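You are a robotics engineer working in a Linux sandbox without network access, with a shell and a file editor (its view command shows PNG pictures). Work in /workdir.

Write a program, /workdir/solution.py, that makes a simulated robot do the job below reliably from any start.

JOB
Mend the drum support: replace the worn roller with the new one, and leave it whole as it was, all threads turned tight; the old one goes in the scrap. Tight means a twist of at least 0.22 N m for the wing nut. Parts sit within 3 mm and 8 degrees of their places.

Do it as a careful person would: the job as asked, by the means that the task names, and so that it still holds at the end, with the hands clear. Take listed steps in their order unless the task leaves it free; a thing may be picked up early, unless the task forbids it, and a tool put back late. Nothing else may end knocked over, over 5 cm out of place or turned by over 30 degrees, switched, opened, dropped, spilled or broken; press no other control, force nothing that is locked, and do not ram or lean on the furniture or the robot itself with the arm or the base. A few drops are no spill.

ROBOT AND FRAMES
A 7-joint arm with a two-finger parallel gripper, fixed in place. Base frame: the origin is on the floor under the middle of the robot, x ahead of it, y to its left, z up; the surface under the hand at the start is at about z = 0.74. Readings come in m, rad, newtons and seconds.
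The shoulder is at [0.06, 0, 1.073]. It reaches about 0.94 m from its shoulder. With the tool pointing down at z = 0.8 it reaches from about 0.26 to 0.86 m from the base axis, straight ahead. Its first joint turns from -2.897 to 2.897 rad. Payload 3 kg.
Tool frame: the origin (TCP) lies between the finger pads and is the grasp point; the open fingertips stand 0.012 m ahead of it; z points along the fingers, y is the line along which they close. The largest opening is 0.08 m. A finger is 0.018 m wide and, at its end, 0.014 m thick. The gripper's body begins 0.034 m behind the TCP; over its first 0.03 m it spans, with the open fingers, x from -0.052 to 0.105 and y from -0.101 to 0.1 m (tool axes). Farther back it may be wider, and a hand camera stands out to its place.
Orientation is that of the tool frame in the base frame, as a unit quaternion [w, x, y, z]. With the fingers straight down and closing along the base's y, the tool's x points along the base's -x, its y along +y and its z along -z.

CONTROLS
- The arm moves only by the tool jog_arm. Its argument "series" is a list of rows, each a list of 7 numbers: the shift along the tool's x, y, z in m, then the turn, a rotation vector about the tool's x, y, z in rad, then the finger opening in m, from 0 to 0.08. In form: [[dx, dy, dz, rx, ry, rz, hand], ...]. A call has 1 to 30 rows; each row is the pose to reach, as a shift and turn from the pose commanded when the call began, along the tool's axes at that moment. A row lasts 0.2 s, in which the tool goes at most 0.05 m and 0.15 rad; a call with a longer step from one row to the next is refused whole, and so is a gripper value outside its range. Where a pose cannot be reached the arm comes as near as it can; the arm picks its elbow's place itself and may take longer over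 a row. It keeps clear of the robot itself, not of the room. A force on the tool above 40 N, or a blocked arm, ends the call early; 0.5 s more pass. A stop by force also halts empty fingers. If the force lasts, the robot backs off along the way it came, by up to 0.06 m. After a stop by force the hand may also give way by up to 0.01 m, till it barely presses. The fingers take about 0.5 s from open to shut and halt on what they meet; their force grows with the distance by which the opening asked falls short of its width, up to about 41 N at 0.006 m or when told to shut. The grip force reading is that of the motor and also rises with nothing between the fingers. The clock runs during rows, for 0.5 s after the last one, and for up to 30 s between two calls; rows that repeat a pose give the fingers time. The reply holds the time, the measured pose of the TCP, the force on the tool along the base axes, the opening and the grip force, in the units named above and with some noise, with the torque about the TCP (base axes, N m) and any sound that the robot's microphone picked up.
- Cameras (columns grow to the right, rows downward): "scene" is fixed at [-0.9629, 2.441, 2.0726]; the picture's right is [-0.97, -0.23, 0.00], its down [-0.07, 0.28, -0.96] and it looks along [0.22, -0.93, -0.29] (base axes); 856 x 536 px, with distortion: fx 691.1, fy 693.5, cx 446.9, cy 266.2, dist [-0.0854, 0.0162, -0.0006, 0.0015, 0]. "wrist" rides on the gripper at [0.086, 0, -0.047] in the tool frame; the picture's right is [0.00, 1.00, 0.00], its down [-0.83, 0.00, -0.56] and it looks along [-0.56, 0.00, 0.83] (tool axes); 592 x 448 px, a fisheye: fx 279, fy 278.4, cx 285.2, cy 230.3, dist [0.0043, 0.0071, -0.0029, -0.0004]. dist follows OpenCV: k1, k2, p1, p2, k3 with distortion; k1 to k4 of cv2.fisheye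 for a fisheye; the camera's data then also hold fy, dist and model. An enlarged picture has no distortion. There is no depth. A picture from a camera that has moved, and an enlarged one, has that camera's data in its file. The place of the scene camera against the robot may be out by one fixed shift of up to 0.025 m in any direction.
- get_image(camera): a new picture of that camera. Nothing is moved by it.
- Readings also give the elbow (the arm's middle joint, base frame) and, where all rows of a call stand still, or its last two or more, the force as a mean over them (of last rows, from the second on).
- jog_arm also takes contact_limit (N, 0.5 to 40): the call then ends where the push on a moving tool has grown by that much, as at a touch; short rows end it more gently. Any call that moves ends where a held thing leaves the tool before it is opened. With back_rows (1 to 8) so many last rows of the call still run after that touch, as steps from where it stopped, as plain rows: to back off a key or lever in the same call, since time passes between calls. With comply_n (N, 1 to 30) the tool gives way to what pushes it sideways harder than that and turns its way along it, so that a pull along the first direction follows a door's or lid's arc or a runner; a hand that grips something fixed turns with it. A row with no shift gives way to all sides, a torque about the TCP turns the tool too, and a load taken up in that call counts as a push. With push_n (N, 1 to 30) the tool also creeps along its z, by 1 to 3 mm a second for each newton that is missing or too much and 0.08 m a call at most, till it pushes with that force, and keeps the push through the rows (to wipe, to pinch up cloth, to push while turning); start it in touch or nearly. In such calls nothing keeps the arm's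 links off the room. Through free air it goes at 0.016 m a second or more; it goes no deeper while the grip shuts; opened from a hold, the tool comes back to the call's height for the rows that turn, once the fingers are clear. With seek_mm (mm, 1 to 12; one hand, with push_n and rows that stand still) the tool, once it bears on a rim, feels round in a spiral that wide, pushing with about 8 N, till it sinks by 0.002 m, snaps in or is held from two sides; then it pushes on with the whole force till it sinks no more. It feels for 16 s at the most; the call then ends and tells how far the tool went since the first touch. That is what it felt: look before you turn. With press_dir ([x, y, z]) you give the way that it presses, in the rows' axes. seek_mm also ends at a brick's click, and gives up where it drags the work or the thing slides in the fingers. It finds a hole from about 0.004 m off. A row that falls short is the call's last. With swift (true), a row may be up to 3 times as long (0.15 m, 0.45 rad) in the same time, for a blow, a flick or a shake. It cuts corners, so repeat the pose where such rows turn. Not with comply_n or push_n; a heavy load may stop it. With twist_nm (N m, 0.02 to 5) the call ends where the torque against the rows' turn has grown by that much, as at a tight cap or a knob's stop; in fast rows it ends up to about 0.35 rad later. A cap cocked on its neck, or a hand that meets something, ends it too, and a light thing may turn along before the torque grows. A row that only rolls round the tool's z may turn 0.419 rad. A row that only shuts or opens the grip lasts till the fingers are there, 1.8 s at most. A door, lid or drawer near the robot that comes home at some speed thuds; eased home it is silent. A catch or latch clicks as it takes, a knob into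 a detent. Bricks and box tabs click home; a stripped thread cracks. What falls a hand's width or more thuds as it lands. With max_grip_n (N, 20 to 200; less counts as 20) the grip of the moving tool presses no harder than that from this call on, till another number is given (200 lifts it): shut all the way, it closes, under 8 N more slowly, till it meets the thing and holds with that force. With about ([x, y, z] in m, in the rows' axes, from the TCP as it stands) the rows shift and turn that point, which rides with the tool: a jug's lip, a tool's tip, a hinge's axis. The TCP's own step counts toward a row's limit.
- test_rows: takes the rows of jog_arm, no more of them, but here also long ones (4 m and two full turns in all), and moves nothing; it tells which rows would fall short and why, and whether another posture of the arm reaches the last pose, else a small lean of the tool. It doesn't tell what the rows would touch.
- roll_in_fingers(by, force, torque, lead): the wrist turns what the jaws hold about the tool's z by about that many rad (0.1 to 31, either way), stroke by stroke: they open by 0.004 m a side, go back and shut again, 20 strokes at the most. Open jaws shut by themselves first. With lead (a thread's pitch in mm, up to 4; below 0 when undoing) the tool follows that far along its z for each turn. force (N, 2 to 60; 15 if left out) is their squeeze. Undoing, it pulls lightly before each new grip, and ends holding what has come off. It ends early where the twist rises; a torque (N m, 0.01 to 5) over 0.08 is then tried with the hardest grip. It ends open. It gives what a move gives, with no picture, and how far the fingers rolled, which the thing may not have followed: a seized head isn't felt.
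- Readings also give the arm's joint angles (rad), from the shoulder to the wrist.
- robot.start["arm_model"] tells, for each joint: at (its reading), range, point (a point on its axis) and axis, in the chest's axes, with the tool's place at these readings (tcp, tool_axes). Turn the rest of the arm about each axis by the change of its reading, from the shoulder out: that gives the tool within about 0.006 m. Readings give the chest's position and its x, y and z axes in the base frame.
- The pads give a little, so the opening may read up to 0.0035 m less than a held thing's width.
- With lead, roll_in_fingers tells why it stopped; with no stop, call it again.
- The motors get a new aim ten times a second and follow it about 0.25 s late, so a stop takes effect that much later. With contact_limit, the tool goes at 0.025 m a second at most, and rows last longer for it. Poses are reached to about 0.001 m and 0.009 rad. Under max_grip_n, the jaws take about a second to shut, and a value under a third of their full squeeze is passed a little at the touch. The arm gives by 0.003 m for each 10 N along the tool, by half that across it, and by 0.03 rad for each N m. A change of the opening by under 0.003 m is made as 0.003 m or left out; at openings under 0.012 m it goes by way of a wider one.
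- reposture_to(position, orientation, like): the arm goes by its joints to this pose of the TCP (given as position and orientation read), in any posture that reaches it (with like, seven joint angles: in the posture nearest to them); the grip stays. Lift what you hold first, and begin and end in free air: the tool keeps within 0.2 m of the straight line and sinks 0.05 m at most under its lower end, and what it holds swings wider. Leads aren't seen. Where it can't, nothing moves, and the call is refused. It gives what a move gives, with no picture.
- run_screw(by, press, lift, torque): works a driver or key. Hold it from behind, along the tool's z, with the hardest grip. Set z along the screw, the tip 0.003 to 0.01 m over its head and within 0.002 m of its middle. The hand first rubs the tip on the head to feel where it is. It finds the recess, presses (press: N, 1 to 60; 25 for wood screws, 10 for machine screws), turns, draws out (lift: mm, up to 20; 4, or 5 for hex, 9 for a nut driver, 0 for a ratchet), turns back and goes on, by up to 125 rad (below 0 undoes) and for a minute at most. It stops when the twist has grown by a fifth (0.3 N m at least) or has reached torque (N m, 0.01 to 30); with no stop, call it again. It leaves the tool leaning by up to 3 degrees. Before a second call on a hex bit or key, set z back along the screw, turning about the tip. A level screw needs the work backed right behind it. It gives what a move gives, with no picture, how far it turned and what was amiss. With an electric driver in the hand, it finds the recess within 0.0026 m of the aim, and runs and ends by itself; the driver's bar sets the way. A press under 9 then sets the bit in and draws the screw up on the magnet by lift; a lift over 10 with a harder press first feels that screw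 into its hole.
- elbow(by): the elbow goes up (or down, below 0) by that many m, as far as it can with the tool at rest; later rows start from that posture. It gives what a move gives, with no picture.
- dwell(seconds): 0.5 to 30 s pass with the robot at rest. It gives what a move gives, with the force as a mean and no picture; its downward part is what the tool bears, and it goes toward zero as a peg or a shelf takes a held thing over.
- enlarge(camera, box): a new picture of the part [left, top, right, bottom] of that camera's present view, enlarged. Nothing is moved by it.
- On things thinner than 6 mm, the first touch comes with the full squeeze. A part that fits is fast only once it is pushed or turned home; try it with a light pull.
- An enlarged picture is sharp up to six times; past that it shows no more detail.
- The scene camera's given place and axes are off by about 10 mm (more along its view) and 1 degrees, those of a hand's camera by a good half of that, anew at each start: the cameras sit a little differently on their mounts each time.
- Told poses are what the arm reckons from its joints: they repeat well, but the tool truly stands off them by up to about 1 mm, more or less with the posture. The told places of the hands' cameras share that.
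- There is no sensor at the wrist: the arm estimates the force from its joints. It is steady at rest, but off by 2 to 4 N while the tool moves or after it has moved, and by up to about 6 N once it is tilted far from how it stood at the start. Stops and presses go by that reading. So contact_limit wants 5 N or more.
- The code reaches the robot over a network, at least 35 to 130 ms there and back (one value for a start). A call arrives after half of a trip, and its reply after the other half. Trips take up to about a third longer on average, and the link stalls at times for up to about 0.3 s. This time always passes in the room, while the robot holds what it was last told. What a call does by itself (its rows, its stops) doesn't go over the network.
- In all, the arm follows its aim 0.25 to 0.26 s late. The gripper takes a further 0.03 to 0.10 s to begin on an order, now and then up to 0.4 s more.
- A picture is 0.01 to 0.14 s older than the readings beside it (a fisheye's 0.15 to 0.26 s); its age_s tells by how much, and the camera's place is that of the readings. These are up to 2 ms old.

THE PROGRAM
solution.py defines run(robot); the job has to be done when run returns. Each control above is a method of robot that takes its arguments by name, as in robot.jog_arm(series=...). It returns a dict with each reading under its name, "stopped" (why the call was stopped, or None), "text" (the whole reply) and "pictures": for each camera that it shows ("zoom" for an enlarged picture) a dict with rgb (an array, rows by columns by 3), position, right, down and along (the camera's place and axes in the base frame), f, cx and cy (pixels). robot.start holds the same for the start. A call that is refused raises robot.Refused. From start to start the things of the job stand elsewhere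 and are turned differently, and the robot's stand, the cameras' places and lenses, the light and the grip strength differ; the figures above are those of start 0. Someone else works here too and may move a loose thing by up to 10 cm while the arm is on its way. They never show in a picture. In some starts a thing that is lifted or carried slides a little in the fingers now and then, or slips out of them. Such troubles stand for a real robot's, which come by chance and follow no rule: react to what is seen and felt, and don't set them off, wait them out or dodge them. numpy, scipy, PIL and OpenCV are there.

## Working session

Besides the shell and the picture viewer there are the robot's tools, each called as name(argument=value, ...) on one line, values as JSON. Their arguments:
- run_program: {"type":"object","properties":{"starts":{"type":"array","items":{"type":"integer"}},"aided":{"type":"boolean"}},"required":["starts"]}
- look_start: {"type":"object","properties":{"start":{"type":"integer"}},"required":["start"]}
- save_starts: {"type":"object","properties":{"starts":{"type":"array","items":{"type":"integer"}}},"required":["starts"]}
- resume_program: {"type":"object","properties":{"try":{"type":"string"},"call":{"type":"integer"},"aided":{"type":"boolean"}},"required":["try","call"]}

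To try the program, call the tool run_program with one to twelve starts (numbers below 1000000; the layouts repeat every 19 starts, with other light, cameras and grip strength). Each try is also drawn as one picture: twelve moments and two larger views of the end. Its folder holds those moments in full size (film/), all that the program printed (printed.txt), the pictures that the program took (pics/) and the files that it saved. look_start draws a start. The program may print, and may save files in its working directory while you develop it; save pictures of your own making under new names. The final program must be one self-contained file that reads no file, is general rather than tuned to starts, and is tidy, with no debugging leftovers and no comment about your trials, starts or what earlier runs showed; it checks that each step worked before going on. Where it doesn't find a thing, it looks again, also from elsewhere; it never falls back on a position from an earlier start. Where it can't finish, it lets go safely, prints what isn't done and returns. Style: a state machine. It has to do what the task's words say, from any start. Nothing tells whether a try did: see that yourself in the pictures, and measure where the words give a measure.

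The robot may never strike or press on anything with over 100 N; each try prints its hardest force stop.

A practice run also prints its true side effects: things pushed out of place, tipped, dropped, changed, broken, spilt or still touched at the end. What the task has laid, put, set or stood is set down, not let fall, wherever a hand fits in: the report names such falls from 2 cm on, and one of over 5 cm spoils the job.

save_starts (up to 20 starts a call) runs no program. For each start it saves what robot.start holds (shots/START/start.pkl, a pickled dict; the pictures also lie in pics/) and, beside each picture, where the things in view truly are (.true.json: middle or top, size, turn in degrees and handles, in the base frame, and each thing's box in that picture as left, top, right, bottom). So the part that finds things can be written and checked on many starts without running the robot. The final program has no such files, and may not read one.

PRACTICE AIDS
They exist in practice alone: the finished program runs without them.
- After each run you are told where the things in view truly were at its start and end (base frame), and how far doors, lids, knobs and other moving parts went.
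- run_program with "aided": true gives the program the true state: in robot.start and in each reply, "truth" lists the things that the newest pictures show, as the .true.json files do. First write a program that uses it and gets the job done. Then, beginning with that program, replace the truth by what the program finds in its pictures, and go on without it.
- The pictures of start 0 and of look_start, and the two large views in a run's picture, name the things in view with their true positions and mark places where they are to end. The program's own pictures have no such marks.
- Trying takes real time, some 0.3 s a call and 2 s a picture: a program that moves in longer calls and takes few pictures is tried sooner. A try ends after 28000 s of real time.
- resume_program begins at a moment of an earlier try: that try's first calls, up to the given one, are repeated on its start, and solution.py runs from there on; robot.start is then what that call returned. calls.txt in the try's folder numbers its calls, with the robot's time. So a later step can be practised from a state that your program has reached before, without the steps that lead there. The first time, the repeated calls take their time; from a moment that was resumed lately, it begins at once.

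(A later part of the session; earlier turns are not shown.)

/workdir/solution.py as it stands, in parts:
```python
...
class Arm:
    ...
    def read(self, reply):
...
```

```bash
cd /workdir && cat src/3_view.py; python3 - <<'EOF'
import ast,re
s=open('/workdir/solution.py').read()
t=ast.parse(s)
names=[n.name for n in ast.walk(t) if isinstance(n,(ast.FunctionDef,ast.ClassDef))]+[x.id for n in t.body if isinstance(n,ast.Assign) for x in n.targets if isinstance(x,ast.Name)]
for n in sorted(set(names)):
    c=len(re.findall(r'\b'+n+r'\b',s))
    if c<2 and n.upper() not in s: print('unused?',n,c)
EOF
```

```text
# ---------------------------------------------------------------- pictures

class View:
    """A picture of the hand camera; error is the camera's true pose in its told one."""

    def __init__(self, picture, error):
        self.rgb = picture["rgb"]
        self.told = np.eye(4)
        self.told[:3] = np.column_stack([picture[k] for k in ("right", "down", "along", "position")])
        self.error = error
        self.fingers = []
        self.focal = np.array([picture["f"], picture.get("fy", picture["f"])])
        self.centre = np.array([picture["cx"], picture["cy"]])
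        self.dist = picture["dist"] if picture.get("model") == "fisheye" else None
        self.smooth = cv2.GaussianBlur(np.sqrt(self.rgb.astype(np.float32) + 8), (0, 0), 0.9)
        steps = np.linalg.norm(np.diff(self.smooth[::4], axis=1), axis=2)
        self.grain = max(0.012, float(np.percentile(steps[steps > 0], 40)))
        self.usable = np.zeros(self.rgb.shape[:2], np.uint8)
        self.usable[3:-4, 3:-4] = 1
        if self.dist is not None:
            pixels = np.dstack(np.indices(self.usable.shape)[::-1])
            self.usable[np.linalg.norm(pixels - self.centre, axis=2) > self.usable.shape[1] / 2.08] = 0

    @property
    def eye(self):
        return (self.told @ self.error)[:3, 3]

    def project(self, points):
        p = apply(inv(self.told @ self.error), points)
        if self.dist is None:
            return p[..., :2] / np.maximum(p[..., 2:], 1e-4) * self.focal + self.centre
        radius = np.linalg.norm(p[..., :2], axis=-1, keepdims=True) + 1e-12
        angle = np.arctan2(radius, p[..., 2:])
        bent = angle * (1 + sum(k * angle ** (2 * i + 2) for i, k in enumerate(self.dist)))
        return p[..., :2] * bent / radius * self.focal + self.centre

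    def shows(self, pixels):
        columns, rows = np.moveaxis(pixels.clip(0, np.array(self.usable.shape[::-1]) - 1).round().astype(int), -1, 0)
        return self.usable[rows, columns] > 0

    def ignore(self, known):
        """Leaves out the edges that these known shapes account for."""
        for shape, T in known:
            shown = self.edges(shape, T, known)
            ends = shape.points[shown, None] + shape.tangents[shown, None] * [[-MM], [MM]]
            width = round(2.2 * self.scale(apply(T, shape.middle)))
            cv2.polylines(self.usable, np.int32(self.project(apply(T, ends)).clip(-1e4, 1e4).round()), False, 0, width)

    def scale(self, point):
        """Pixels to the mm at this point."""
        return self.focal[0] * MM / np.linalg.norm(point - self.eye)

    def edges(self, shape, T, others):
        """Indices of the edge points of a shape at T that neither the fingers nor the others hide."""
        shown = shape.outline(apply(inv(T), self.eye))
        rest = [(other, where) for other, where in others + self.fingers if where is not T]
        return shown[~hidden(apply(T, shape.points[shown]), self.eye, rest)]


def sample(image, pixels):
    pixels = np.float32(pixels).clip(-1e4, 1e4)
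    return cv2.remap(image, pixels[..., 0], pixels[..., 1], cv2.INTER_LINEAR, borderMode=cv2.BORDER_REPLICATE)


def grid(centre, axis):
    """Points of a level square round the centre, by x and y."""
    return np.stack(np.meshgrid(axis, axis, [0.0], indexing="ij"), -1)[:, :, 0] + centre


def edge_maps(view, points, cell, count=12):
    """For each of count directions, how much more of an edge runs that way than others at the points."""
    pixels = view.project(points)
    along_x, along_y = np.gradient(sample(view.smooth, pixels), axis=(0, 1))
    slope = along_x + 1j * along_y
    faint = 3 * view.grain * min(1.5, view.scale(points.mean((0, 1))) * cell / MM)
    field = (slope ** 2).sum(2) / ((abs(slope) ** 2).sum(2) + faint ** 2) * view.shows(pixels)
    maps = np.float32([np.maximum(0, -(field * np.exp(-2j * math.pi * k / count)).real) ** 2 for k in range(count)])
    maps = np.array([cv2.GaussianBlur(m, (0, 0), 1.3) for m in maps])
    return np.pad(maps - maps.mean(0), ((0, 0), (1, 1), (1, 1)))


def search(view, group, starts, radius, cell, others=()):
    """Slides a group of (shape, pose) pairs about level from each start pose.

    Returns the poses at which its edges match those of the picture, the best first. Edges that
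    run alike count for less, so that straight lines do not pass for the shape.
    """
    centre, eye = starts[0][:3, 3], view.eye
    half = radius + 1.5 * max(shape.radius for shape, _ in group) + 0.01
    maps = edge_maps(view, grid(centre, np.arange(-half, half, cell / 2)), cell / 2)
    shifts = np.arange(-round(radius / cell), round(radius / cell) + 1) * cell

    def cast(points):
        stretch = (eye[2] - centre[2]) / (eye[2] - points[:, 2:])
        return eye[:2] + (points[:, :2] - eye[:2]) * stretch - centre[:2] + half, stretch

    peaks = []
    for start in starts:
        placed = [(shape, start @ T) for shape, T in group]
        shown = [(shape, T, view.edges(shape, T, placed + list(others))) for shape, T in placed]
        points = np.vstack([apply(T, shape.points[i]) for shape, T, i in shown])
        tangents = np.vstack([shape.tangents[i] @ T[:3, :3].T for shape, T, i in shown])
        if len(points) < 20:
            continue
        every = slice(None, None, max(1, len(points) // 120))
        spots, stretch = cast(points[every])
        way = cast(points[every] + tangents[every] * MM)[0] - spots
        bins = np.round(np.arctan2(way[:, 1], way[:, 0]) / math.pi * len(maps)).astype(int) % len(maps)
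        rows, columns = (np.round((spots[:, [k]] + stretch * shifts) * 2 / cell + 1).astype(int)
                         .clip(0, maps.shape[1] - 1) for k in (0, 1))
        counts = np.bincount(bins, minlength=len(maps))
        weights = (counts + np.roll(counts, 1) + np.roll(counts, -1))[bins] ** -0.7
        score = sum(maps[k][r][:, c] * float(w) for k, r, c, w in zip(bins, rows, columns, weights / weights.sum()))
        for i, j in np.argwhere((score == cv2.dilate(score, np.ones((9, 9)))) & (score > 0.5 * score.max())):
            peaks.append((score[i, j], shifted(start, (shifts[i], shifts[j], 0))))
    return sorted(peaks, key=lambda peak: -peak[0])


def find_edges(view, pixels, normals, reach):
    """Offsets (px) and strengths of the picture's edges across each model edge, the best three."""
    steps = np.arange(-math.ceil(reach) - 2, math.ceil(reach) + 2.5, 0.5)
    lines = pixels[:, None] + normals[:, None] * steps[None, :, None]
    side = normals[:, None, ::-1] * [1.5, -1.5]
    before, on, after = (sample(view.smooth, lines + k * side) for k in (-1, 0, 1))
    profile = (before + on + after) / 3
    across = np.linalg.norm(profile[:, 2:] - profile[:, :-2], axis=2)
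    along = np.linalg.norm(after - before, axis=2)[:, 2:-2] / 3
    left, middle, right = across[:, :-2], across[:, 1:-1], across[:, 2:]
    peak = (middle > left) & (middle >= right) & (middle > 2.2 * along) & (middle > 2.5 * view.grain)
    offsets = steps[2:-2] + 0.25 * (left - right) / np.minimum(left - 2 * middle + right, -1e-6) * peak
    strength = np.where(peak, middle / (middle + 6 * view.grain), 0)
    best = np.argsort(-strength * np.exp(-0.5 * (offsets / reach) ** 2), axis=1)[:, :3]
    return np.take_along_axis(offsets, best, 1), np.take_along_axis(strength, best, 1)


def share_found(hit, normals):
    """The share of the edge points that were hit; less if those that run one way were mostly missed."""
    angles = np.arange(0, 180, 15) * DEG
    facing = (normals @ [np.cos(angles), np.sin(angles)]) ** 2
    return min(hit.sum() / max(70, len(hit)), 0.2 + (hit @ facing / np.maximum(15, facing.sum(0))).min())


def fit(views, layout, spread, others=(), reaches=(2.5, 1.5, 0.8, 0.5)):
    """Fits parameters so that the edges of shapes fall on those of the pictures.

    layout(x) gives the (shape, pose) pairs to fit, and may set the views' camera error. spread is
    what is expected of each parameter and reaches (mm) are the search widths of the rounds.
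    Returns the parameters and, for each view, the share of the edges that were found.
    """
    spread = np.asarray(spread, float)
    x = np.zeros(len(spread))
    for reach in reaches:
        matches = []
        targets = layout(x)
        for (number, view), (slot, (shape, T)) in itertools.product(enumerate(views), enumerate(targets)):
            shown = view.edges(shape, T, targets + list(others))
            points, scale = apply(T, shape.points[shown]), view.scale(apply(T, shape.middle))
            pixels = view.project(points)
            ahead = view.project(points + shape.tangents[shown] @ T[:3, :3].T * 0.1 * MM) - pixels
            keep = view.shows(pixels) & (np.linalg.norm(ahead, axis=1) > 0.03 * scale)
            if keep.sum() > 15:
                normals = unit(ahead[keep])[:, ::-1] * [1, -1]
                offsets, strength = find_edges(view, pixels[keep], normals, max(2.0, reach * scale))
                found = (pixels[keep] * normals).sum(1)[:, None] + offsets
                matches.append((view, slot, shape.points[shown[keep]], normals, found, strength,
                                np.full(len(found), scale), np.full(len(found), number)))
        if not matches:
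            return x, np.zeros(len(views))

        def across(x):
            placed = layout(x)
            return np.concatenate([(view.project(apply(placed[slot][1], points)) * normals).sum(1)
                                   for view, slot, points, normals, *_ in matches])

        normals, found, strength, scale, numbers = (np.concatenate([m[k] for m in matches]) for k in range(3, 8))
        start, at, scale = x, across(x), scale[:, None]
        slope = np.column_stack([(across(x + 1e-3 * step) - at) * 1e3 for step in np.diag(spread)]) / scale
        for width in np.linspace(0.7, 0.35, 6) * reach:
            miss = (found - at[:, None]) / scale - (slope @ ((x - start) / spread))[:, None]
            pull = strength * np.exp(-0.5 * (miss / np.maximum(width, 0.6 / scale)) ** 2)
            pull = pull / np.maximum(pull.sum(1, keepdims=True), 1)
            weight, stiffness = pull.sum(1), 4 * width ** 2
            normal = slope.T @ (slope * weight[:, None]) + stiffness * np.eye(len(x))
            x = x + spread * np.linalg.solve(normal, slope.T @ (pull * miss).sum(1) - stiffness * x / spread)
    hit = ((abs(miss) < np.maximum(0.35, 1.0 / scale)) & (strength > 0)).any(1)
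    return x, np.array([share_found(hit[numbers == k], normals[numbers == k]) for k in range(len(views))])


ROUGH = [8 * MM] * 3 + [4 * DEG] * 3
LOOSE = [3 * MM] * 3 + [6 * DEG] * 3
STANDING = [3 * MM, 3 * MM, 0.1 * MM, 0.1 * DEG, 0.1 * DEG, 6 * DEG]


def refine(views, group, T, spread, others=(), reaches=(2.5, 1.5, 0.8, 0.5)):
    """The pose near T at which a group fits the views, and the least share of its edges found."""
    def moved(x):
        return shifted(turned(T, x[3:]), x[:3])

    x, shares = fit(views, lambda x: [(shape, moved(x) @ where) for shape, where in group], spread, others, reaches)
    return moved(x), shares.min()


def polish(views, group, T, share, others):
    """Refines a doubtful pose again from ones turned a little each way, while that fits better."""
    middle = apply(group[0][1], group[0][0].middle)
    for _ in range(3):
        starts = [T @ pose(middle, turn) @ pose(-middle) for turn in np.vstack([np.eye(3), -np.eye(3)]) * 11 * DEG]
        best, most = max((refine(views, group, start, LOOSE, others) for start in starts), key=lambda f: f[1])
        if most < share + 0.01:
            break
        T, share = best, most
    return T, share
```

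run_program(starts=[122,123,124,125,126,127,128,129,130,131,132,133])

```text
start 122: the program ran to its end; ended at 799 s after 523 calls; force stops 0; side effects: none; picture: runs/041_start122/film.png
truly, at the start (base frame, m): roller middle [0.516, 0.559, 0.764], turned -45.0 degrees; shaft brace middle [0.534, 0.576, 0.795], turned -45.0 degrees; roller middle [0.539, 0.311, 0.752], turned 24.0 degrees; shaft brace middle [0.647, 0.463, 0.795], turned -45.0 degrees; triangle clip middle [0.518, 0.561, 0.78], turned -45.0 degrees; wing nut middle [0.516, 0.559, 0.805], turned -45.0 degrees; triangle clip middle [0.631, 0.447, 0.78], turned -45.0 degrees; wing nut middle [0.629, 0.446, 0.805], turned -45.0 degrees; worn roller middle [0.629, 0.446, 0.764], turned -45.0 degrees; scrap top [0.375, 0.7, 0.744], turned -45.0 degrees
truly, at the end (base frame, m): roller middle [0.516, 0.559, 0.764], turned -45.0 degrees; shaft brace middle [0.534, 0.576, 0.795], turned -45.0 degrees; roller middle [0.629, 0.446, 0.764], turned 37.0 degrees; shaft brace middle [0.647, 0.463, 0.795], turned -45.0 degrees; triangle clip middle [0.518, 0.561, 0.78], turned -45.0 degrees; wing nut middle [0.516, 0.559, 0.805], turned -99.0 degrees; triangle clip middle [0.631, 0.447, 0.78], turned -44.0 degrees; wing nut middle [0.629, 0.446, 0.805], turned 132.0 degrees; worn roller middle [0.373, 0.699, 0.756], turned -45.0 degrees; scrap top [0.375, 0.701, 0.744], turned -45.0 degrees; scrap tray middle [0.375, 0.701, 0.754], turned -45.0 degrees; leaflet middle [0.774, 0.723, 0.873], turned -49.0 degrees
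wing nut: tight at 0.44 N m
wing nut: tight at 0.56 N m
The new roller is fitted, both wing nuts are tight and the worn roller is in the scrap tray.

start 123: the program ran to its end; ended at 822 s after 575 calls; force stops 0; side effects: none; picture: runs/041_start123/film.png
truly, at the start (base frame, m): roller middle [0.481, 0.523, 0.764], turned -45.0 degrees; shaft brace middle [0.498, 0.541, 0.795], turned -45.0 degrees; roller middle [0.651, 0.249, 0.752], turned 122.0 degrees; shaft brace middle [0.612, 0.428, 0.795], turned -45.0 degrees; triangle clip middle [0.483, 0.525, 0.78], turned -45.0 degrees; wing nut middle [0.481, 0.523, 0.805], turned -45.0 degrees; triangle clip middle [0.596, 0.412, 0.78], turned -45.0 degrees; wing nut middle [0.594, 0.41, 0.805], turned -45.0 degrees; worn roller middle [0.594, 0.41, 0.764], turned -45.0 degrees; scrap top [0.339, 0.665, 0.744], turned -45.0 degrees; scrap tray middle [0.339, 0.665, 0.754], turned -45.0 degrees
truly, at the end (base frame, m): roller middle [0.481, 0.523, 0.764], turned -45.0 degrees; shaft brace middle [0.498, 0.541, 0.795], turned -45.0 degrees; roller middle [0.593, 0.41, 0.764], turned -176.0 degrees; shaft brace middle [0.611, 0.428, 0.795], turned -45.0 degrees; triangle clip middle [0.483, 0.525, 0.78], turned -45.0 degrees; wing nut middle [0.481, 0.523, 0.805], turned -90.0 degrees; triangle clip middle [0.596, 0.412, 0.78], turned -44.0 degrees; wing nut middle [0.594, 0.41, 0.805], turned 135.0 degrees; worn roller middle [0.34, 0.665, 0.756], turned -45.0 degrees; scrap top [0.339, 0.666, 0.744], turned -45.0 degrees; scrap tray middle [0.339, 0.666, 0.754], turned -45.0 degrees; leaflet middle [0.745, 0.646, 0.873], turned -45.0 degrees
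new roller: it is not where it was
wing nut: tight at 0.52 N m
wing nut: tight at 0.45 N m
The new roller is fitted, both wing nuts are tight and the worn roller is in the scrap tray.

start 124: the program ran to its end; ended at 937 s after 614 calls; force stops 0; side effects: none; picture: runs/041_start124/film.png
truly, at the start (base frame, m): roller middle [0.66, -0.02, 0.764], turned -90.0 degrees; shaft brace middle [0.685, -0.02, 0.795], turned -90.0 degrees; roller middle [0.467, -0.205, 0.752], turned 132.0 degrees; shaft brace middle [0.685, -0.18, 0.795], turned -90.0 degrees; triangle clip middle [0.663, -0.02, 0.78], turned -90.0 degrees; wing nut middle [0.66, -0.02, 0.805], turned -90.0 degrees; triangle clip middle [0.663, -0.18, 0.78], turned -90.0 degrees; wing nut middle [0.66, -0.18, 0.805], turned -90.0 degrees; worn roller middle [0.66, -0.18, 0.764], turned -90.0 degrees; scrap top [0.66, 0.18, 0.744], turned -90.0 degrees
truly, at the end (base frame, m): roller middle [0.66, -0.02, 0.764], turned -90.0 degrees; shaft brace middle [0.685, -0.02, 0.795], turned -90.0 degrees; roller middle [0.66, -0.18, 0.764], turned 148.0 degrees; shaft brace middle [0.684, -0.179, 0.795], turned -91.0 degrees; triangle clip middle [0.663, -0.02, 0.78], turned -90.0 degrees; wing nut middle [0.66, -0.02, 0.805], turned -135.0 degrees; triangle clip middle [0.659, -0.178, 0.78], turned -151.0 degrees; wing nut middle [0.66, -0.18, 0.805], turned 88.0 degrees; worn roller middle [0.657, 0.179, 0.756], turned -75.0 degrees; scrap top [0.661, 0.18, 0.744], turned -90.0 degrees; scrap tray middle [0.661, 0.18, 0.754], turned -90.0 degrees; leaflet middle [0.951, -0.083, 0.873], turned -106.0 degrees
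clip: it has slipped out of the fingers
clip: it has slipped out of the fingers
wing nut: it has slipped out of the fingers
wing nut: tight at 0.44 N m
wing nut: tight at 0.45 N m
The new roller is fitted, both wing nuts are tight and the worn roller is in the scrap tray.

start 125: the program ran to its end; ended at 832 s after 552 calls; force stops 0; side effects: none; picture: runs/041_start125/film.png
truly, at the start (base frame, m): roller middle [0.375, 0.629, 0.764], turned -45.0 degrees; shaft brace middle [0.392, 0.647, 0.795], turned -45.0 degrees; roller middle [0.591, 0.421, 0.752], turned 172.0 degrees; shaft brace middle [0.506, 0.534, 0.795], turned -45.0 degrees; triangle clip middle [0.377, 0.631, 0.78], turned -45.0 degrees; wing nut middle [0.375, 0.629, 0.805], turned -45.0 degrees; triangle clip middle [0.49, 0.518, 0.78], turned -45.0 degrees; wing nut middle [0.488, 0.516, 0.805], turned -45.0 degrees; worn roller middle [0.488, 0.516, 0.764], turned -45.0 degrees; scrap top [0.233, 0.771, 0.744], turned -45.0 degrees
truly, at the end (base frame, m): roller middle [0.375, 0.629, 0.764], turned -45.0 degrees; shaft brace middle [0.392, 0.647, 0.795], turned -45.0 degrees; roller middle [0.488, 0.516, 0.764], turned 174.0 degrees; shaft brace middle [0.505, 0.533, 0.795], turned -45.0 degrees; triangle clip middle [0.377, 0.631, 0.78], turned -45.0 degrees; wing nut middle [0.375, 0.629, 0.805], turned -99.0 degrees; triangle clip middle [0.49, 0.518, 0.78], turned -46.0 degrees; wing nut middle [0.488, 0.516, 0.805], turned 134.0 degrees; worn roller middle [0.234, 0.772, 0.756], turned -1.0 degrees; scrap top [0.234, 0.771, 0.744], turned -45.0 degrees; leaflet middle [0.575, 0.745, 0.873], turned -39.0 degrees; scrap tray middle [0.234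, 0.771, 0.754], turned -45.0 degrees
wing nut: tight at 0.42 N m
wing nut: tight at 0.55 N m
The new roller is fitted, both wing nuts are tight and the worn roller is in the scrap tray.

start 126: the program ran to its end; ended at 807 s after 572 calls; force stops 0; side effects: none; picture: runs/041_start126/film.png
truly, at the start (base frame, m): roller middle [0.445, 0.559, 0.764], turned -45.0 degrees; shaft brace middle [0.463, 0.576, 0.795], turned -45.0 degrees; roller middle [0.419, 0.441, 0.752], turned -109.0 degrees; shaft brace middle [0.576, 0.463, 0.795], turned -45.0 degrees; triangle clip middle [0.447, 0.56, 0.78], turned -45.0 degrees; wing nut middle [0.445, 0.559, 0.805], turned -45.0 degrees; triangle clip middle [0.56, 0.447, 0.78], turned -45.0 degrees; wing nut middle [0.559, 0.445, 0.805], turned -45.0 degrees; worn roller middle [0.559, 0.445, 0.764], turned -45.0 degrees; scrap top [0.304, 0.7, 0.744], turned -45.0 degrees; scrap tray middle [0.304, 0.7, 0.754], turned -45.0 degrees
truly, at the end (base frame, m): roller middle [0.445, 0.559, 0.764], turned -45.0 degrees; shaft brace middle [0.463, 0.576, 0.795], turned -45.0 degrees; roller middle [0.558, 0.446, 0.764], turned -107.0 degrees; shaft brace middle [0.576, 0.463, 0.795], turned -46.0 degrees; triangle clip middle [0.447, 0.56, 0.78], turned -45.0 degrees; wing nut middle [0.445, 0.559, 0.805], turned -95.0 degrees; triangle clip middle [0.56, 0.447, 0.78], turned -45.0 degrees; wing nut middle [0.559, 0.445, 0.805], turned 125.0 degrees; worn roller middle [0.304, 0.7, 0.756], turned 0.0 degrees; scrap top [0.304, 0.7, 0.744], turned -45.0 degrees; scrap tray middle [0.304, 0.7, 0.754], turned -45.0 degrees; leaflet middle [0.694, 0.757, 0.873], turned -46.0 degrees
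wing nut: tight at 0.69 N m
wing nut: tight at 0.61 N m
The new roller is fitted, both wing nuts are tight and the worn roller is in the scrap tray.

start 127: the program ran to its end; ended at 881 s after 581 calls; force stops 0; side effects: none; picture: runs/041_start127/film.png
truly, at the start (base frame, m): roller middle [0.516, 0.629, 0.764], turned -45.0 degrees; shaft brace middle [0.534, 0.647, 0.795], turned -45.0 degrees; roller middle [0.721, 0.396, 0.752], turned 51.0 degrees; shaft brace middle [0.647, 0.534, 0.795], turned -45.0 degrees; triangle clip middle [0.518, 0.631, 0.78], turned -45.0 degrees; wing nut middle [0.516, 0.629, 0.805], turned -45.0 degrees; triangle clip middle [0.631, 0.518, 0.78], turned -45.0 degrees; wing nut middle [0.629, 0.516, 0.805], turned -45.0 degrees; worn roller middle [0.629, 0.516, 0.764], turned -45.0 degrees; scrap top [0.375, 0.771, 0.744], turned -45.0 degrees
truly, at the end (base frame, m): roller middle [0.516, 0.629, 0.764], turned -45.0 degrees; shaft brace middle [0.534, 0.647, 0.795], turned -45.0 degrees; roller middle [0.629, 0.517, 0.764], turned 65.0 degrees; shaft brace middle [0.646, 0.533, 0.795], turned -45.0 degrees; triangle clip middle [0.518, 0.631, 0.78], turned -45.0 degrees; wing nut middle [0.516, 0.629, 0.805], turned -83.0 degrees; triangle clip middle [0.631, 0.518, 0.78], turned -45.0 degrees; wing nut middle [0.629, 0.516, 0.805], turned 121.0 degrees; worn roller middle [0.363, 0.758, 0.756], turned -45.0 degrees; scrap top [0.375, 0.771, 0.744], turned -45.0 degrees; scrap tray middle [0.375, 0.771, 0.754], turned -45.0 degrees; leaflet middle [0.72, 0.809, 0.873], turned -33.0 degrees
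wing nut: tight at 0.33 N m
wing nut: tight at 0.48 N m
The new roller is fitted, both wing nuts are tight and the worn roller is in the scrap tray.

start 128: the program ran to its end; ended at 799 s after 556 calls; force stops 0; side effects: none; picture: runs/041_start128/film.png
truly, at the start (base frame, m): roller middle [0.516, 0.559, 0.764], turned -45.0 degrees; shaft brace middle [0.534, 0.576, 0.795], turned -45.0 degrees; roller middle [0.374, 0.444, 0.752], turned -37.0 degrees; shaft brace middle [0.647, 0.463, 0.795], turned -45.0 degrees; triangle clip middle [0.518, 0.56, 0.78], turned -45.0 degrees; wing nut middle [0.516, 0.559, 0.805], turned -45.0 degrees; triangle clip middle [0.631, 0.447, 0.78], turned -45.0 degrees; wing nut middle [0.629, 0.445, 0.805], turned -45.0 degrees; worn roller middle [0.629, 0.445, 0.764], turned -45.0 degrees; scrap top [0.375, 0.7, 0.744], turned -45.0 degrees
truly, at the end (base frame, m): roller middle [0.516, 0.559, 0.764], turned -45.0 degrees; shaft brace middle [0.534, 0.576, 0.795], turned -45.0 degrees; roller middle [0.629, 0.445, 0.764], turned -56.0 degrees; shaft brace middle [0.647, 0.463, 0.795], turned -45.0 degrees; triangle clip middle [0.518, 0.56, 0.78], turned -45.0 degrees; wing nut middle [0.516, 0.559, 0.805], turned -84.0 degrees; triangle clip middle [0.631, 0.447, 0.78], turned -44.0 degrees; wing nut middle [0.629, 0.445, 0.805], turned 143.0 degrees; worn roller middle [0.375, 0.701, 0.756], turned -47.0 degrees; scrap top [0.375, 0.701, 0.744], turned -45.0 degrees; leaflet middle [0.755, 0.646, 0.873], turned -44.0 degrees; scrap tray middle [0.375, 0.701, 0.754], turned -45.0 degrees
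worn roller: it has slipped out of the fingers
wing nut: tight at 0.47 N m
wing nut: tight at 0.49 N m
The new roller is fitted, both wing nuts are tight and the worn roller is in the scrap tray.

start 129: the program ran to its end; ended at 777 s after 517 calls; force stops 0; side effects: none; picture: runs/041_start129/film.png
truly, at the start (base frame, m): roller middle [0.552, 0.594, 0.764], turned -45.0 degrees; shaft brace middle [0.569, 0.612, 0.795], turned -45.0 degrees; roller middle [0.497, 0.414, 0.752], turned -56.0 degrees; shaft brace middle [0.682, 0.499, 0.795], turned -45.0 degrees; triangle clip middle [0.553, 0.596, 0.78], turned -45.0 degrees; wing nut middle [0.552, 0.594, 0.805], turned -45.0 degrees; triangle clip middle [0.666, 0.483, 0.78], turned -45.0 degrees; wing nut middle [0.665, 0.481, 0.805], turned -45.0 degrees; worn roller middle [0.665, 0.481, 0.764], turned -45.0 degrees; scrap top [0.41, 0.735, 0.744], turned -45.0 degrees
truly, at the end (base frame, m): roller middle [0.552, 0.594, 0.764], turned -45.0 degrees; shaft brace middle [0.569, 0.612, 0.795], turned -45.0 degrees; roller middle [0.665, 0.48, 0.764], turned -59.0 degrees; shaft brace middle [0.682, 0.499, 0.795], turned -45.0 degrees; triangle clip middle [0.553, 0.596, 0.78], turned -45.0 degrees; wing nut middle [0.552, 0.594, 0.805], turned -88.0 degrees; triangle clip middle [0.666, 0.483, 0.78], turned -45.0 degrees; wing nut middle [0.665, 0.481, 0.805], turned 135.0 degrees; worn roller middle [0.396, 0.721, 0.756], turned -46.0 degrees; scrap top [0.41, 0.736, 0.744], turned -45.0 degrees; scrap tray middle [0.41, 0.736, 0.754], turned -45.0 degrees; leaflet middle [0.793, 0.785, 0.873], turned -44.0 degrees
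wing nut: tight at 0.40 N m
wing nut: tight at 0.44 N m
The new roller is fitted, both wing nuts are tight and the worn roller is in the scrap tray.

start 130: the program ran to its end; ended at 882 s after 604 calls; force stops 1, the hardest at 40 N; side effects: none; picture: runs/041_start130/film.png
truly, at the start (base frame, m): roller middle [0.71, -0.02, 0.764], turned -90.0 degrees; shaft brace middle [0.735, -0.02, 0.795], turned -90.0 degrees; roller middle [0.564, -0.307, 0.752], turned -97.0 degrees; shaft brace middle [0.735, -0.18, 0.795], turned -90.0 degrees; triangle clip middle [0.713, -0.02, 0.78], turned -90.0 degrees; wing nut middle [0.71, -0.02, 0.805], turned -90.0 degrees; triangle clip middle [0.713, -0.18, 0.78], turned -90.0 degrees; wing nut middle [0.71, -0.18, 0.805], turned -90.0 degrees; worn roller middle [0.71, -0.18, 0.764], turned -90.0 degrees; scrap top [0.71, 0.18, 0.744], turned -90.0 degrees
truly, at the end (base frame, m): roller middle [0.71, -0.02, 0.764], turned -90.0 degrees; shaft brace middle [0.735, -0.02, 0.795], turned -90.0 degrees; roller middle [0.71, -0.18, 0.764], turned -83.0 degrees; shaft brace middle [0.736, -0.18, 0.795], turned -91.0 degrees; triangle clip middle [0.713, -0.02, 0.78], turned -90.0 degrees; wing nut middle [0.71, -0.02, 0.805], turned -135.0 degrees; triangle clip middle [0.713, -0.18, 0.78], turned -90.0 degrees; wing nut middle [0.71, -0.18, 0.805], turned 86.0 degrees; worn roller middle [0.711, 0.179, 0.756], turned -75.0 degrees; scrap top [0.71, 0.18, 0.744], turned -90.0 degrees; leaflet middle [0.949, -0.031, 0.873], turned -73.0 degrees; scrap tray middle [0.71, 0.18, 0.754], turned -90.0 degrees
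brace: it has slipped out of the fingers
wing nut: it has slipped out of the fingers
wing nut: it has slipped out of the fingers
wing nut: tight at 0.57 N m
wing nut: tight at 0.49 N m
The new roller is fitted, both wing nuts are tight and the worn roller is in the scrap tray.

start 131: the program ran to its end; ended at 860 s after 567 calls; force stops 0; side effects: none; picture: runs/041_start131/film.png
truly, at the start (base frame, m): roller middle [0.66, 0.13, 0.764], turned -90.0 degrees; shaft brace middle [0.685, 0.13, 0.795], turned -90.0 degrees; roller middle [0.536, -0.085, 0.752], turned 44.0 degrees; shaft brace middle [0.685, -0.03, 0.795], turned -90.0 degrees; triangle clip middle [0.663, 0.13, 0.78], turned -90.0 degrees; wing nut middle [0.66, 0.13, 0.805], turned -90.0 degrees; triangle clip middle [0.663, -0.03, 0.78], turned -90.0 degrees; wing nut middle [0.66, -0.03, 0.805], turned -90.0 degrees; worn roller middle [0.66, -0.03, 0.764], turned -90.0 degrees; scrap top [0.66, 0.33, 0.744], turned -90.0 degrees
truly, at the end (base frame, m): 
new roller: it has slipped out of the fingers
wing nut: tight at 0.53 N m
wing nut: tight at 0.42 N m
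The new roller is fitted, both wing nuts are tight and the worn roller is in the scrap tray.

start 132: the program ran to its end; ended at 830 s after 586 calls; force stops 0; side effects: none; picture: runs/041_start132/film.png
truly, at the start (base frame, m): roller middle [0.516, 0.559, 0.764], turned -45.0 degrees; shaft brace middle [0.534, 0.576, 0.795], turned -45.0 degrees; roller middle [0.506, 0.33, 0.752], turned 20.0 degrees; shaft brace middle [0.647, 0.463, 0.795], turned -45.0 degrees; triangle clip middle [0.518, 0.56, 0.78], turned -45.0 degrees; wing nut middle [0.516, 0.559, 0.805], turned -45.0 degrees; triangle clip middle [0.631, 0.447, 0.78], turned -45.0 degrees; wing nut middle [0.629, 0.445, 0.805], turned -45.0 degrees; worn roller middle [0.629, 0.445, 0.764], turned -45.0 degrees; scrap top [0.375, 0.7, 0.744], turned -45.0 degrees
truly, at the end (base frame, m): roller middle [0.516, 0.559, 0.764], turned -45.0 degrees; shaft brace middle [0.534, 0.576, 0.795], turned -45.0 degrees; roller middle [0.629, 0.445, 0.764], turned 22.0 degrees; shaft brace middle [0.648, 0.464, 0.795], turned -45.0 degrees; triangle clip middle [0.518, 0.56, 0.78], turned -45.0 degrees; wing nut middle [0.516, 0.559, 0.805], turned -95.0 degrees; triangle clip middle [0.631, 0.447, 0.78], turned -45.0 degrees; wing nut middle [0.629, 0.445, 0.805], turned 119.0 degrees; worn roller middle [0.374, 0.7, 0.756], turned -45.0 degrees; scrap top [0.375, 0.7, 0.744], turned -45.0 degrees; scrap tray middle [0.375, 0.7, 0.754], turned -45.0 degrees; leaflet middle [0.752, 0.745, 0.873], turned -51.0 degrees
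wing nut: tight at 0.78 N m
wing nut: tight at 0.52 N m
The new roller is fitted, both wing nuts are tight and the worn roller is in the scrap tray.

start 133: the program ran to its end; ended at 877 s after 607 calls; force stops 0; side effects: none; picture: runs/041_start133/film.png
truly, at the start (base frame, m): roller middle [0.66, 0.08, 0.764], turned -90.0 degrees; shaft brace middle [0.685, 0.08, 0.795], turned -90.0 degrees; roller middle [0.525, -0.098, 0.752], turned -125.0 degrees; shaft brace middle [0.685, -0.08, 0.795], turned -90.0 degrees; triangle clip middle [0.663, 0.08, 0.78], turned -90.0 degrees; wing nut middle [0.66, 0.08, 0.805], turned -90.0 degrees; triangle clip middle [0.663, -0.08, 0.78], turned -90.0 degrees; wing nut middle [0.66, -0.08, 0.805], turned -90.0 degrees; worn roller middle [0.66, -0.08, 0.764], turned -90.0 degrees; scrap top [0.66, 0.28, 0.744], turned -90.0 degrees
truly, at the end (base frame, m): roller middle [0.66, 0.08, 0.764], turned -90.0 degrees; shaft brace middle [0.685, 0.08, 0.795], turned -90.0 degrees; roller middle [0.66, -0.08, 0.764], turned -153.0 degrees; shaft brace middle [0.685, -0.081, 0.795], turned -90.0 degrees; triangle clip middle [0.663, 0.08, 0.78], turned -90.0 degrees; wing nut middle [0.66, 0.08, 0.805], turned -141.0 degrees; triangle clip middle [0.663, -0.08, 0.78], turned -90.0 degrees; wing nut middle [0.66, -0.08, 0.805], turned 88.0 degrees; worn roller middle [0.66, 0.279, 0.756], turned -33.0 degrees; scrap top [0.661, 0.28, 0.744], turned -90.0 degrees; scrap tray middle [0.661, 0.28, 0.754], turned -90.0 degrees; leaflet middle [0.939, 0.037, 0.873], turned -101.0 degrees
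new roller: it is not where it was
wing nut: tight at 0.47 N m
wing nut: tight at 0.50 N m
The new roller is fitted, both wing nuts are tight and the worn roller is in the scrap tray.
```

View /workdir/runs/041_start131/film.png

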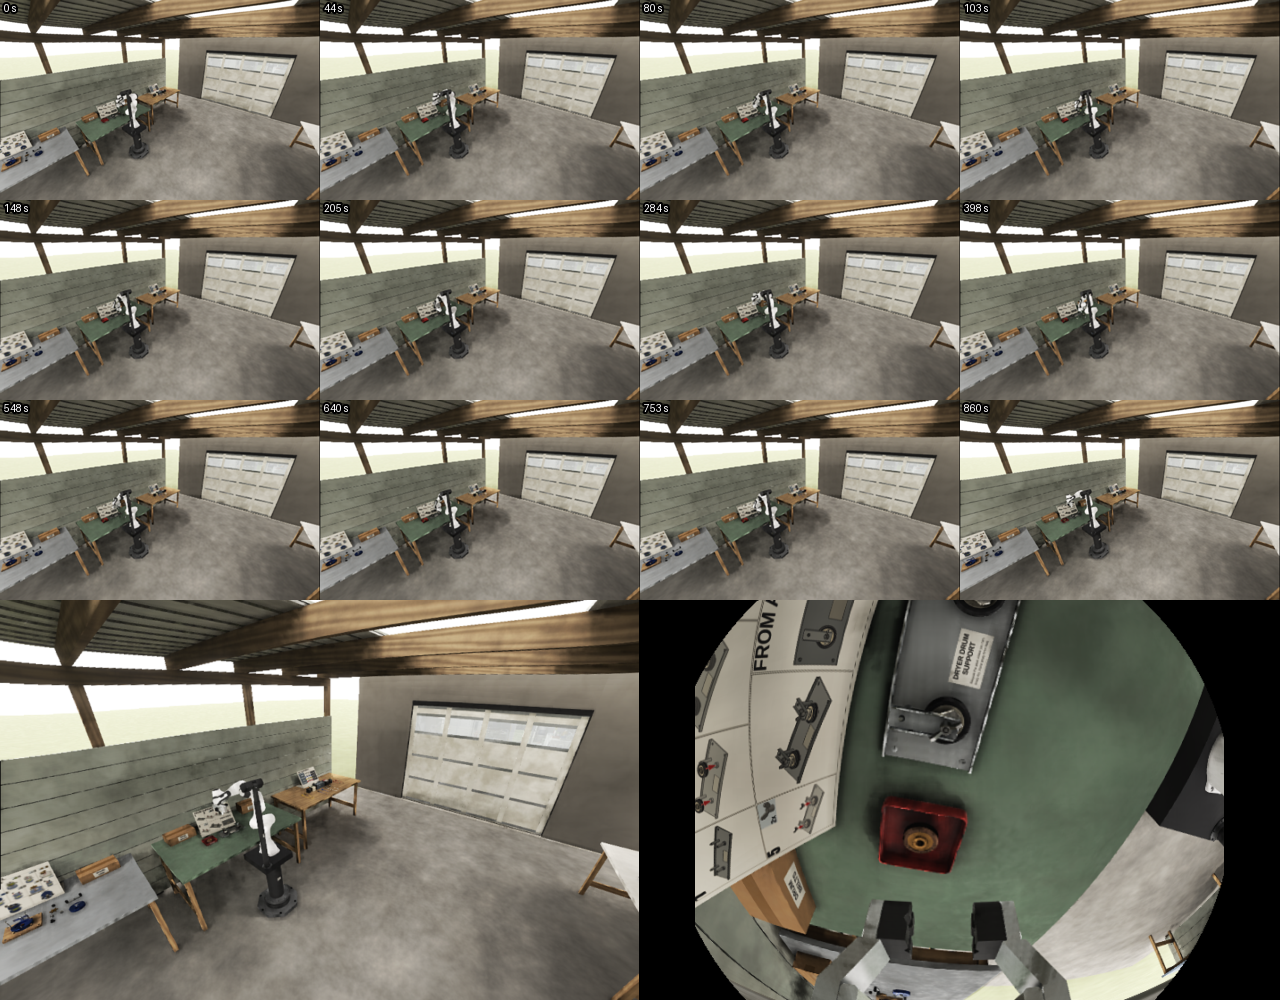

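View /workdir/runs/041_start124/film.png

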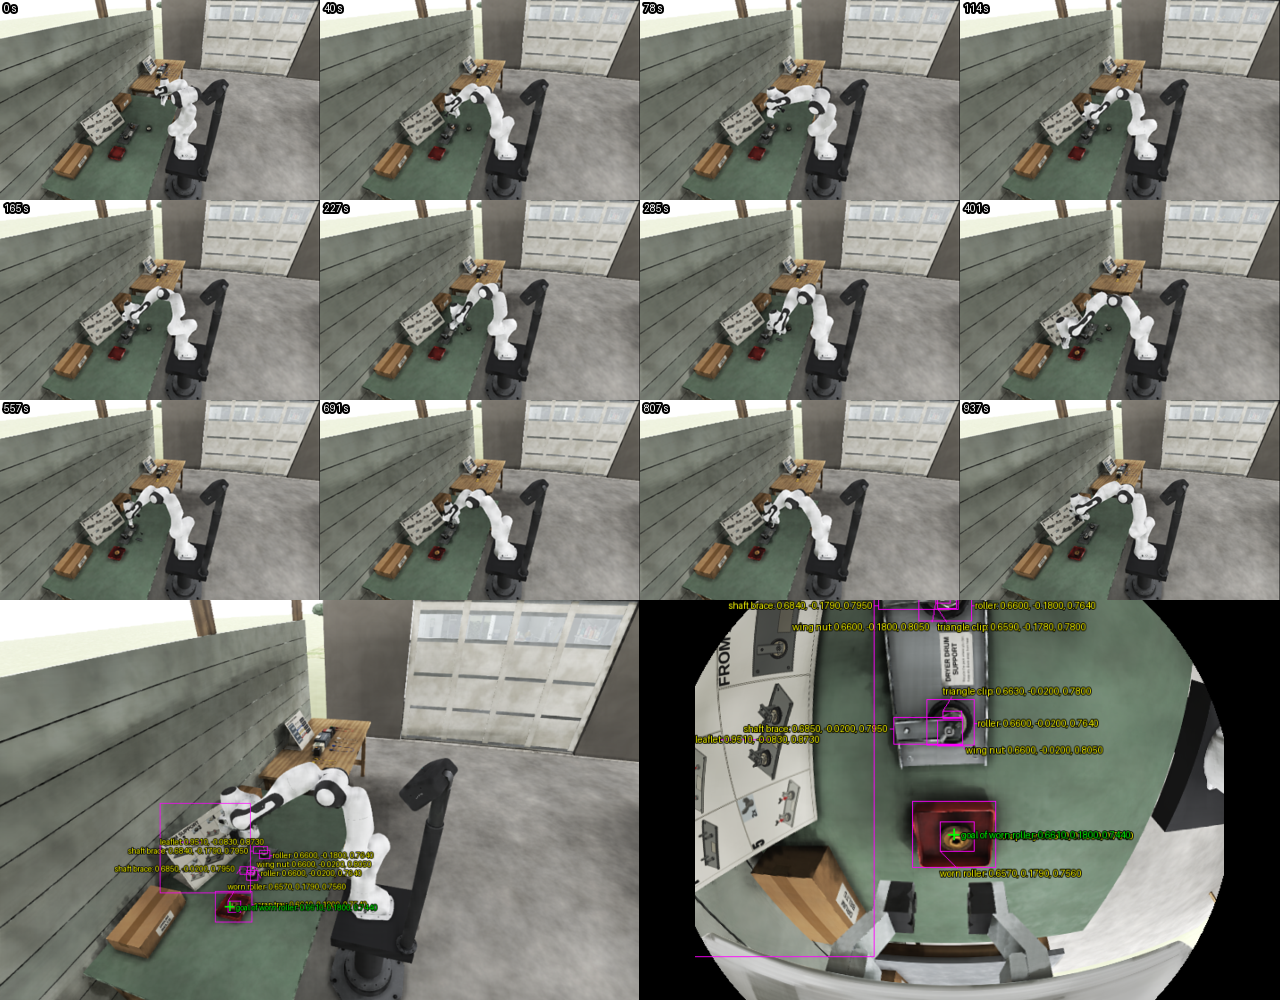

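```bash
cd /workdir && ls runs/041_start131/pics | grep png | tail -22 | tr '\n' ' '; echo; ls runs/041_start124/pics | grep png | tail -40 | tr '\n' ' '; python3 - <<'EOF'
from PIL import Image, ImageDraw
import glob
def mont(files,out,w=320,cols=5):
    rows=(len(files)+cols-1)//cols
    M=Image.new('RGB',(w*cols,w*rows))
    for i,f in enumerate(files):
        im=Image.open(f).convert('RGB'); im.thumbnail((w,w)); ImageDraw.Draw(im).text((3,3),f.split('/')[-1],fill='yellow'); M.paste(im,(i%cols*w,i//cols*w))
    M.save(out)
mont(sorted(glob.glob('/workdir/runs/041_start131/pics/*.png'))[-15:],'/tmp/a.png',260)
EOF
```

```text
384_zoom.png 398_zoom.png 402_zoom.png 405_zoom.png 408_zoom.png 411_zoom.png 421_zoom.png 429_zoom.png 432_zoom.png 435_zoom.png 439_zoom.png 442_zoom.png 451_zoom.png 558_zoom.png 561_zoom.png 564_zoom.png 568_zoom.png 571_zoom.png 574_zoom.png 576_zoom.png 617_zoom.png 620_zoom.png 
319_zoom.png 331_zoom.png 334_zoom.png 337_zoom.png 340_zoom.png 343_zoom.png 354_zoom.png 356_zoom.png 358_wrist.png 364_zoom.png 367_zoom.png 370_zoom.png 373_wrist.png 376_zoom.png 385_zoom.png 399_zoom.png 401_zoom.png 404_zoom.png 406_zoom.png 409_zoom.png 419_zoom.png 429_zoom.png 432_zoom.png 435_zoom.png 439_zoom.png 442_zoom.png 452_zoom.png 455_zoom.png 458_wrist.png 462_zoom.png 470_zoom.png 595_zoom.png 598_zoom.png 602_zoom.png 605_zoom.png 608_zoom.png 611_zoom.png 614_zoom.png 665_zoom.png 668_zoom.png 
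```

View /tmp/a.png

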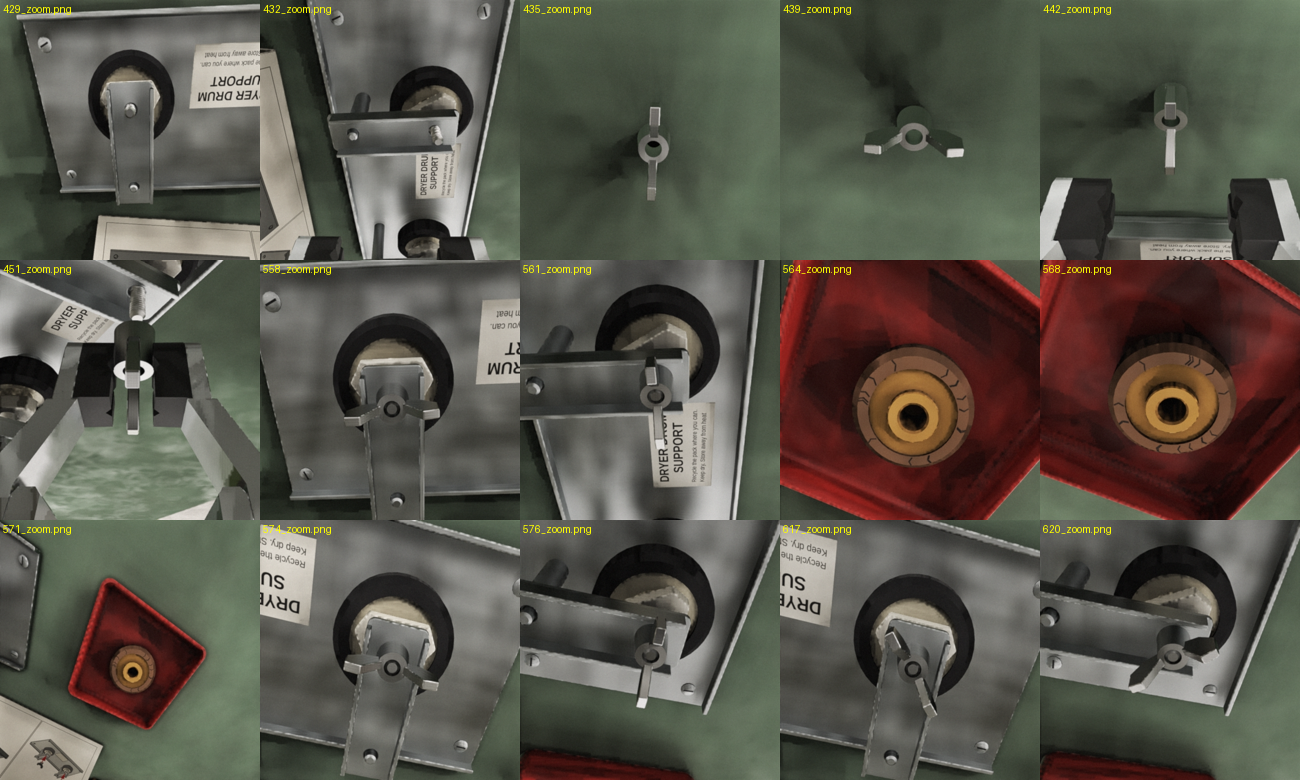

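```bash
cd /workdir && cat > dev/mp.py <<'EOF'
#!/usr/bin/env python3
# dev/mp.py RUN width cols n1 n2 ... : montage of runs/RUN/pics/NNN_*.png -> /tmp/a.png
import sys,glob
from PIL import Image, ImageDraw
run,w,cols=sys.argv[1],int(sys.argv[2]),int(sys.argv[3]); A=sorted(glob.glob(f'/workdir/runs/{run}/pics/*.png'))
files=[]
for a in sys.argv[4:]:
    lo,hi=(a.split('-')*2)[:2]; files+=[f for f in A if int(lo)<=int(f.split('/')[-1].split('_')[0])<=int(hi)]
M=Image.new('RGB',(w*cols,w*((len(files)+cols-1)//cols)))
for i,f in enumerate(files):
    im=Image.open(f).convert('RGB'); im.thumbnail((w,w)); ImageDraw.Draw(im).text((3,3),f.split('/')[-1],fill='yellow'); M.paste(im,(i%cols*w,i//cols*w))
M.save('/tmp/a.png')
EOF
python3 dev/mp.py 041_start124 250 5 186-200 385-401
```

```text
(no output)
```

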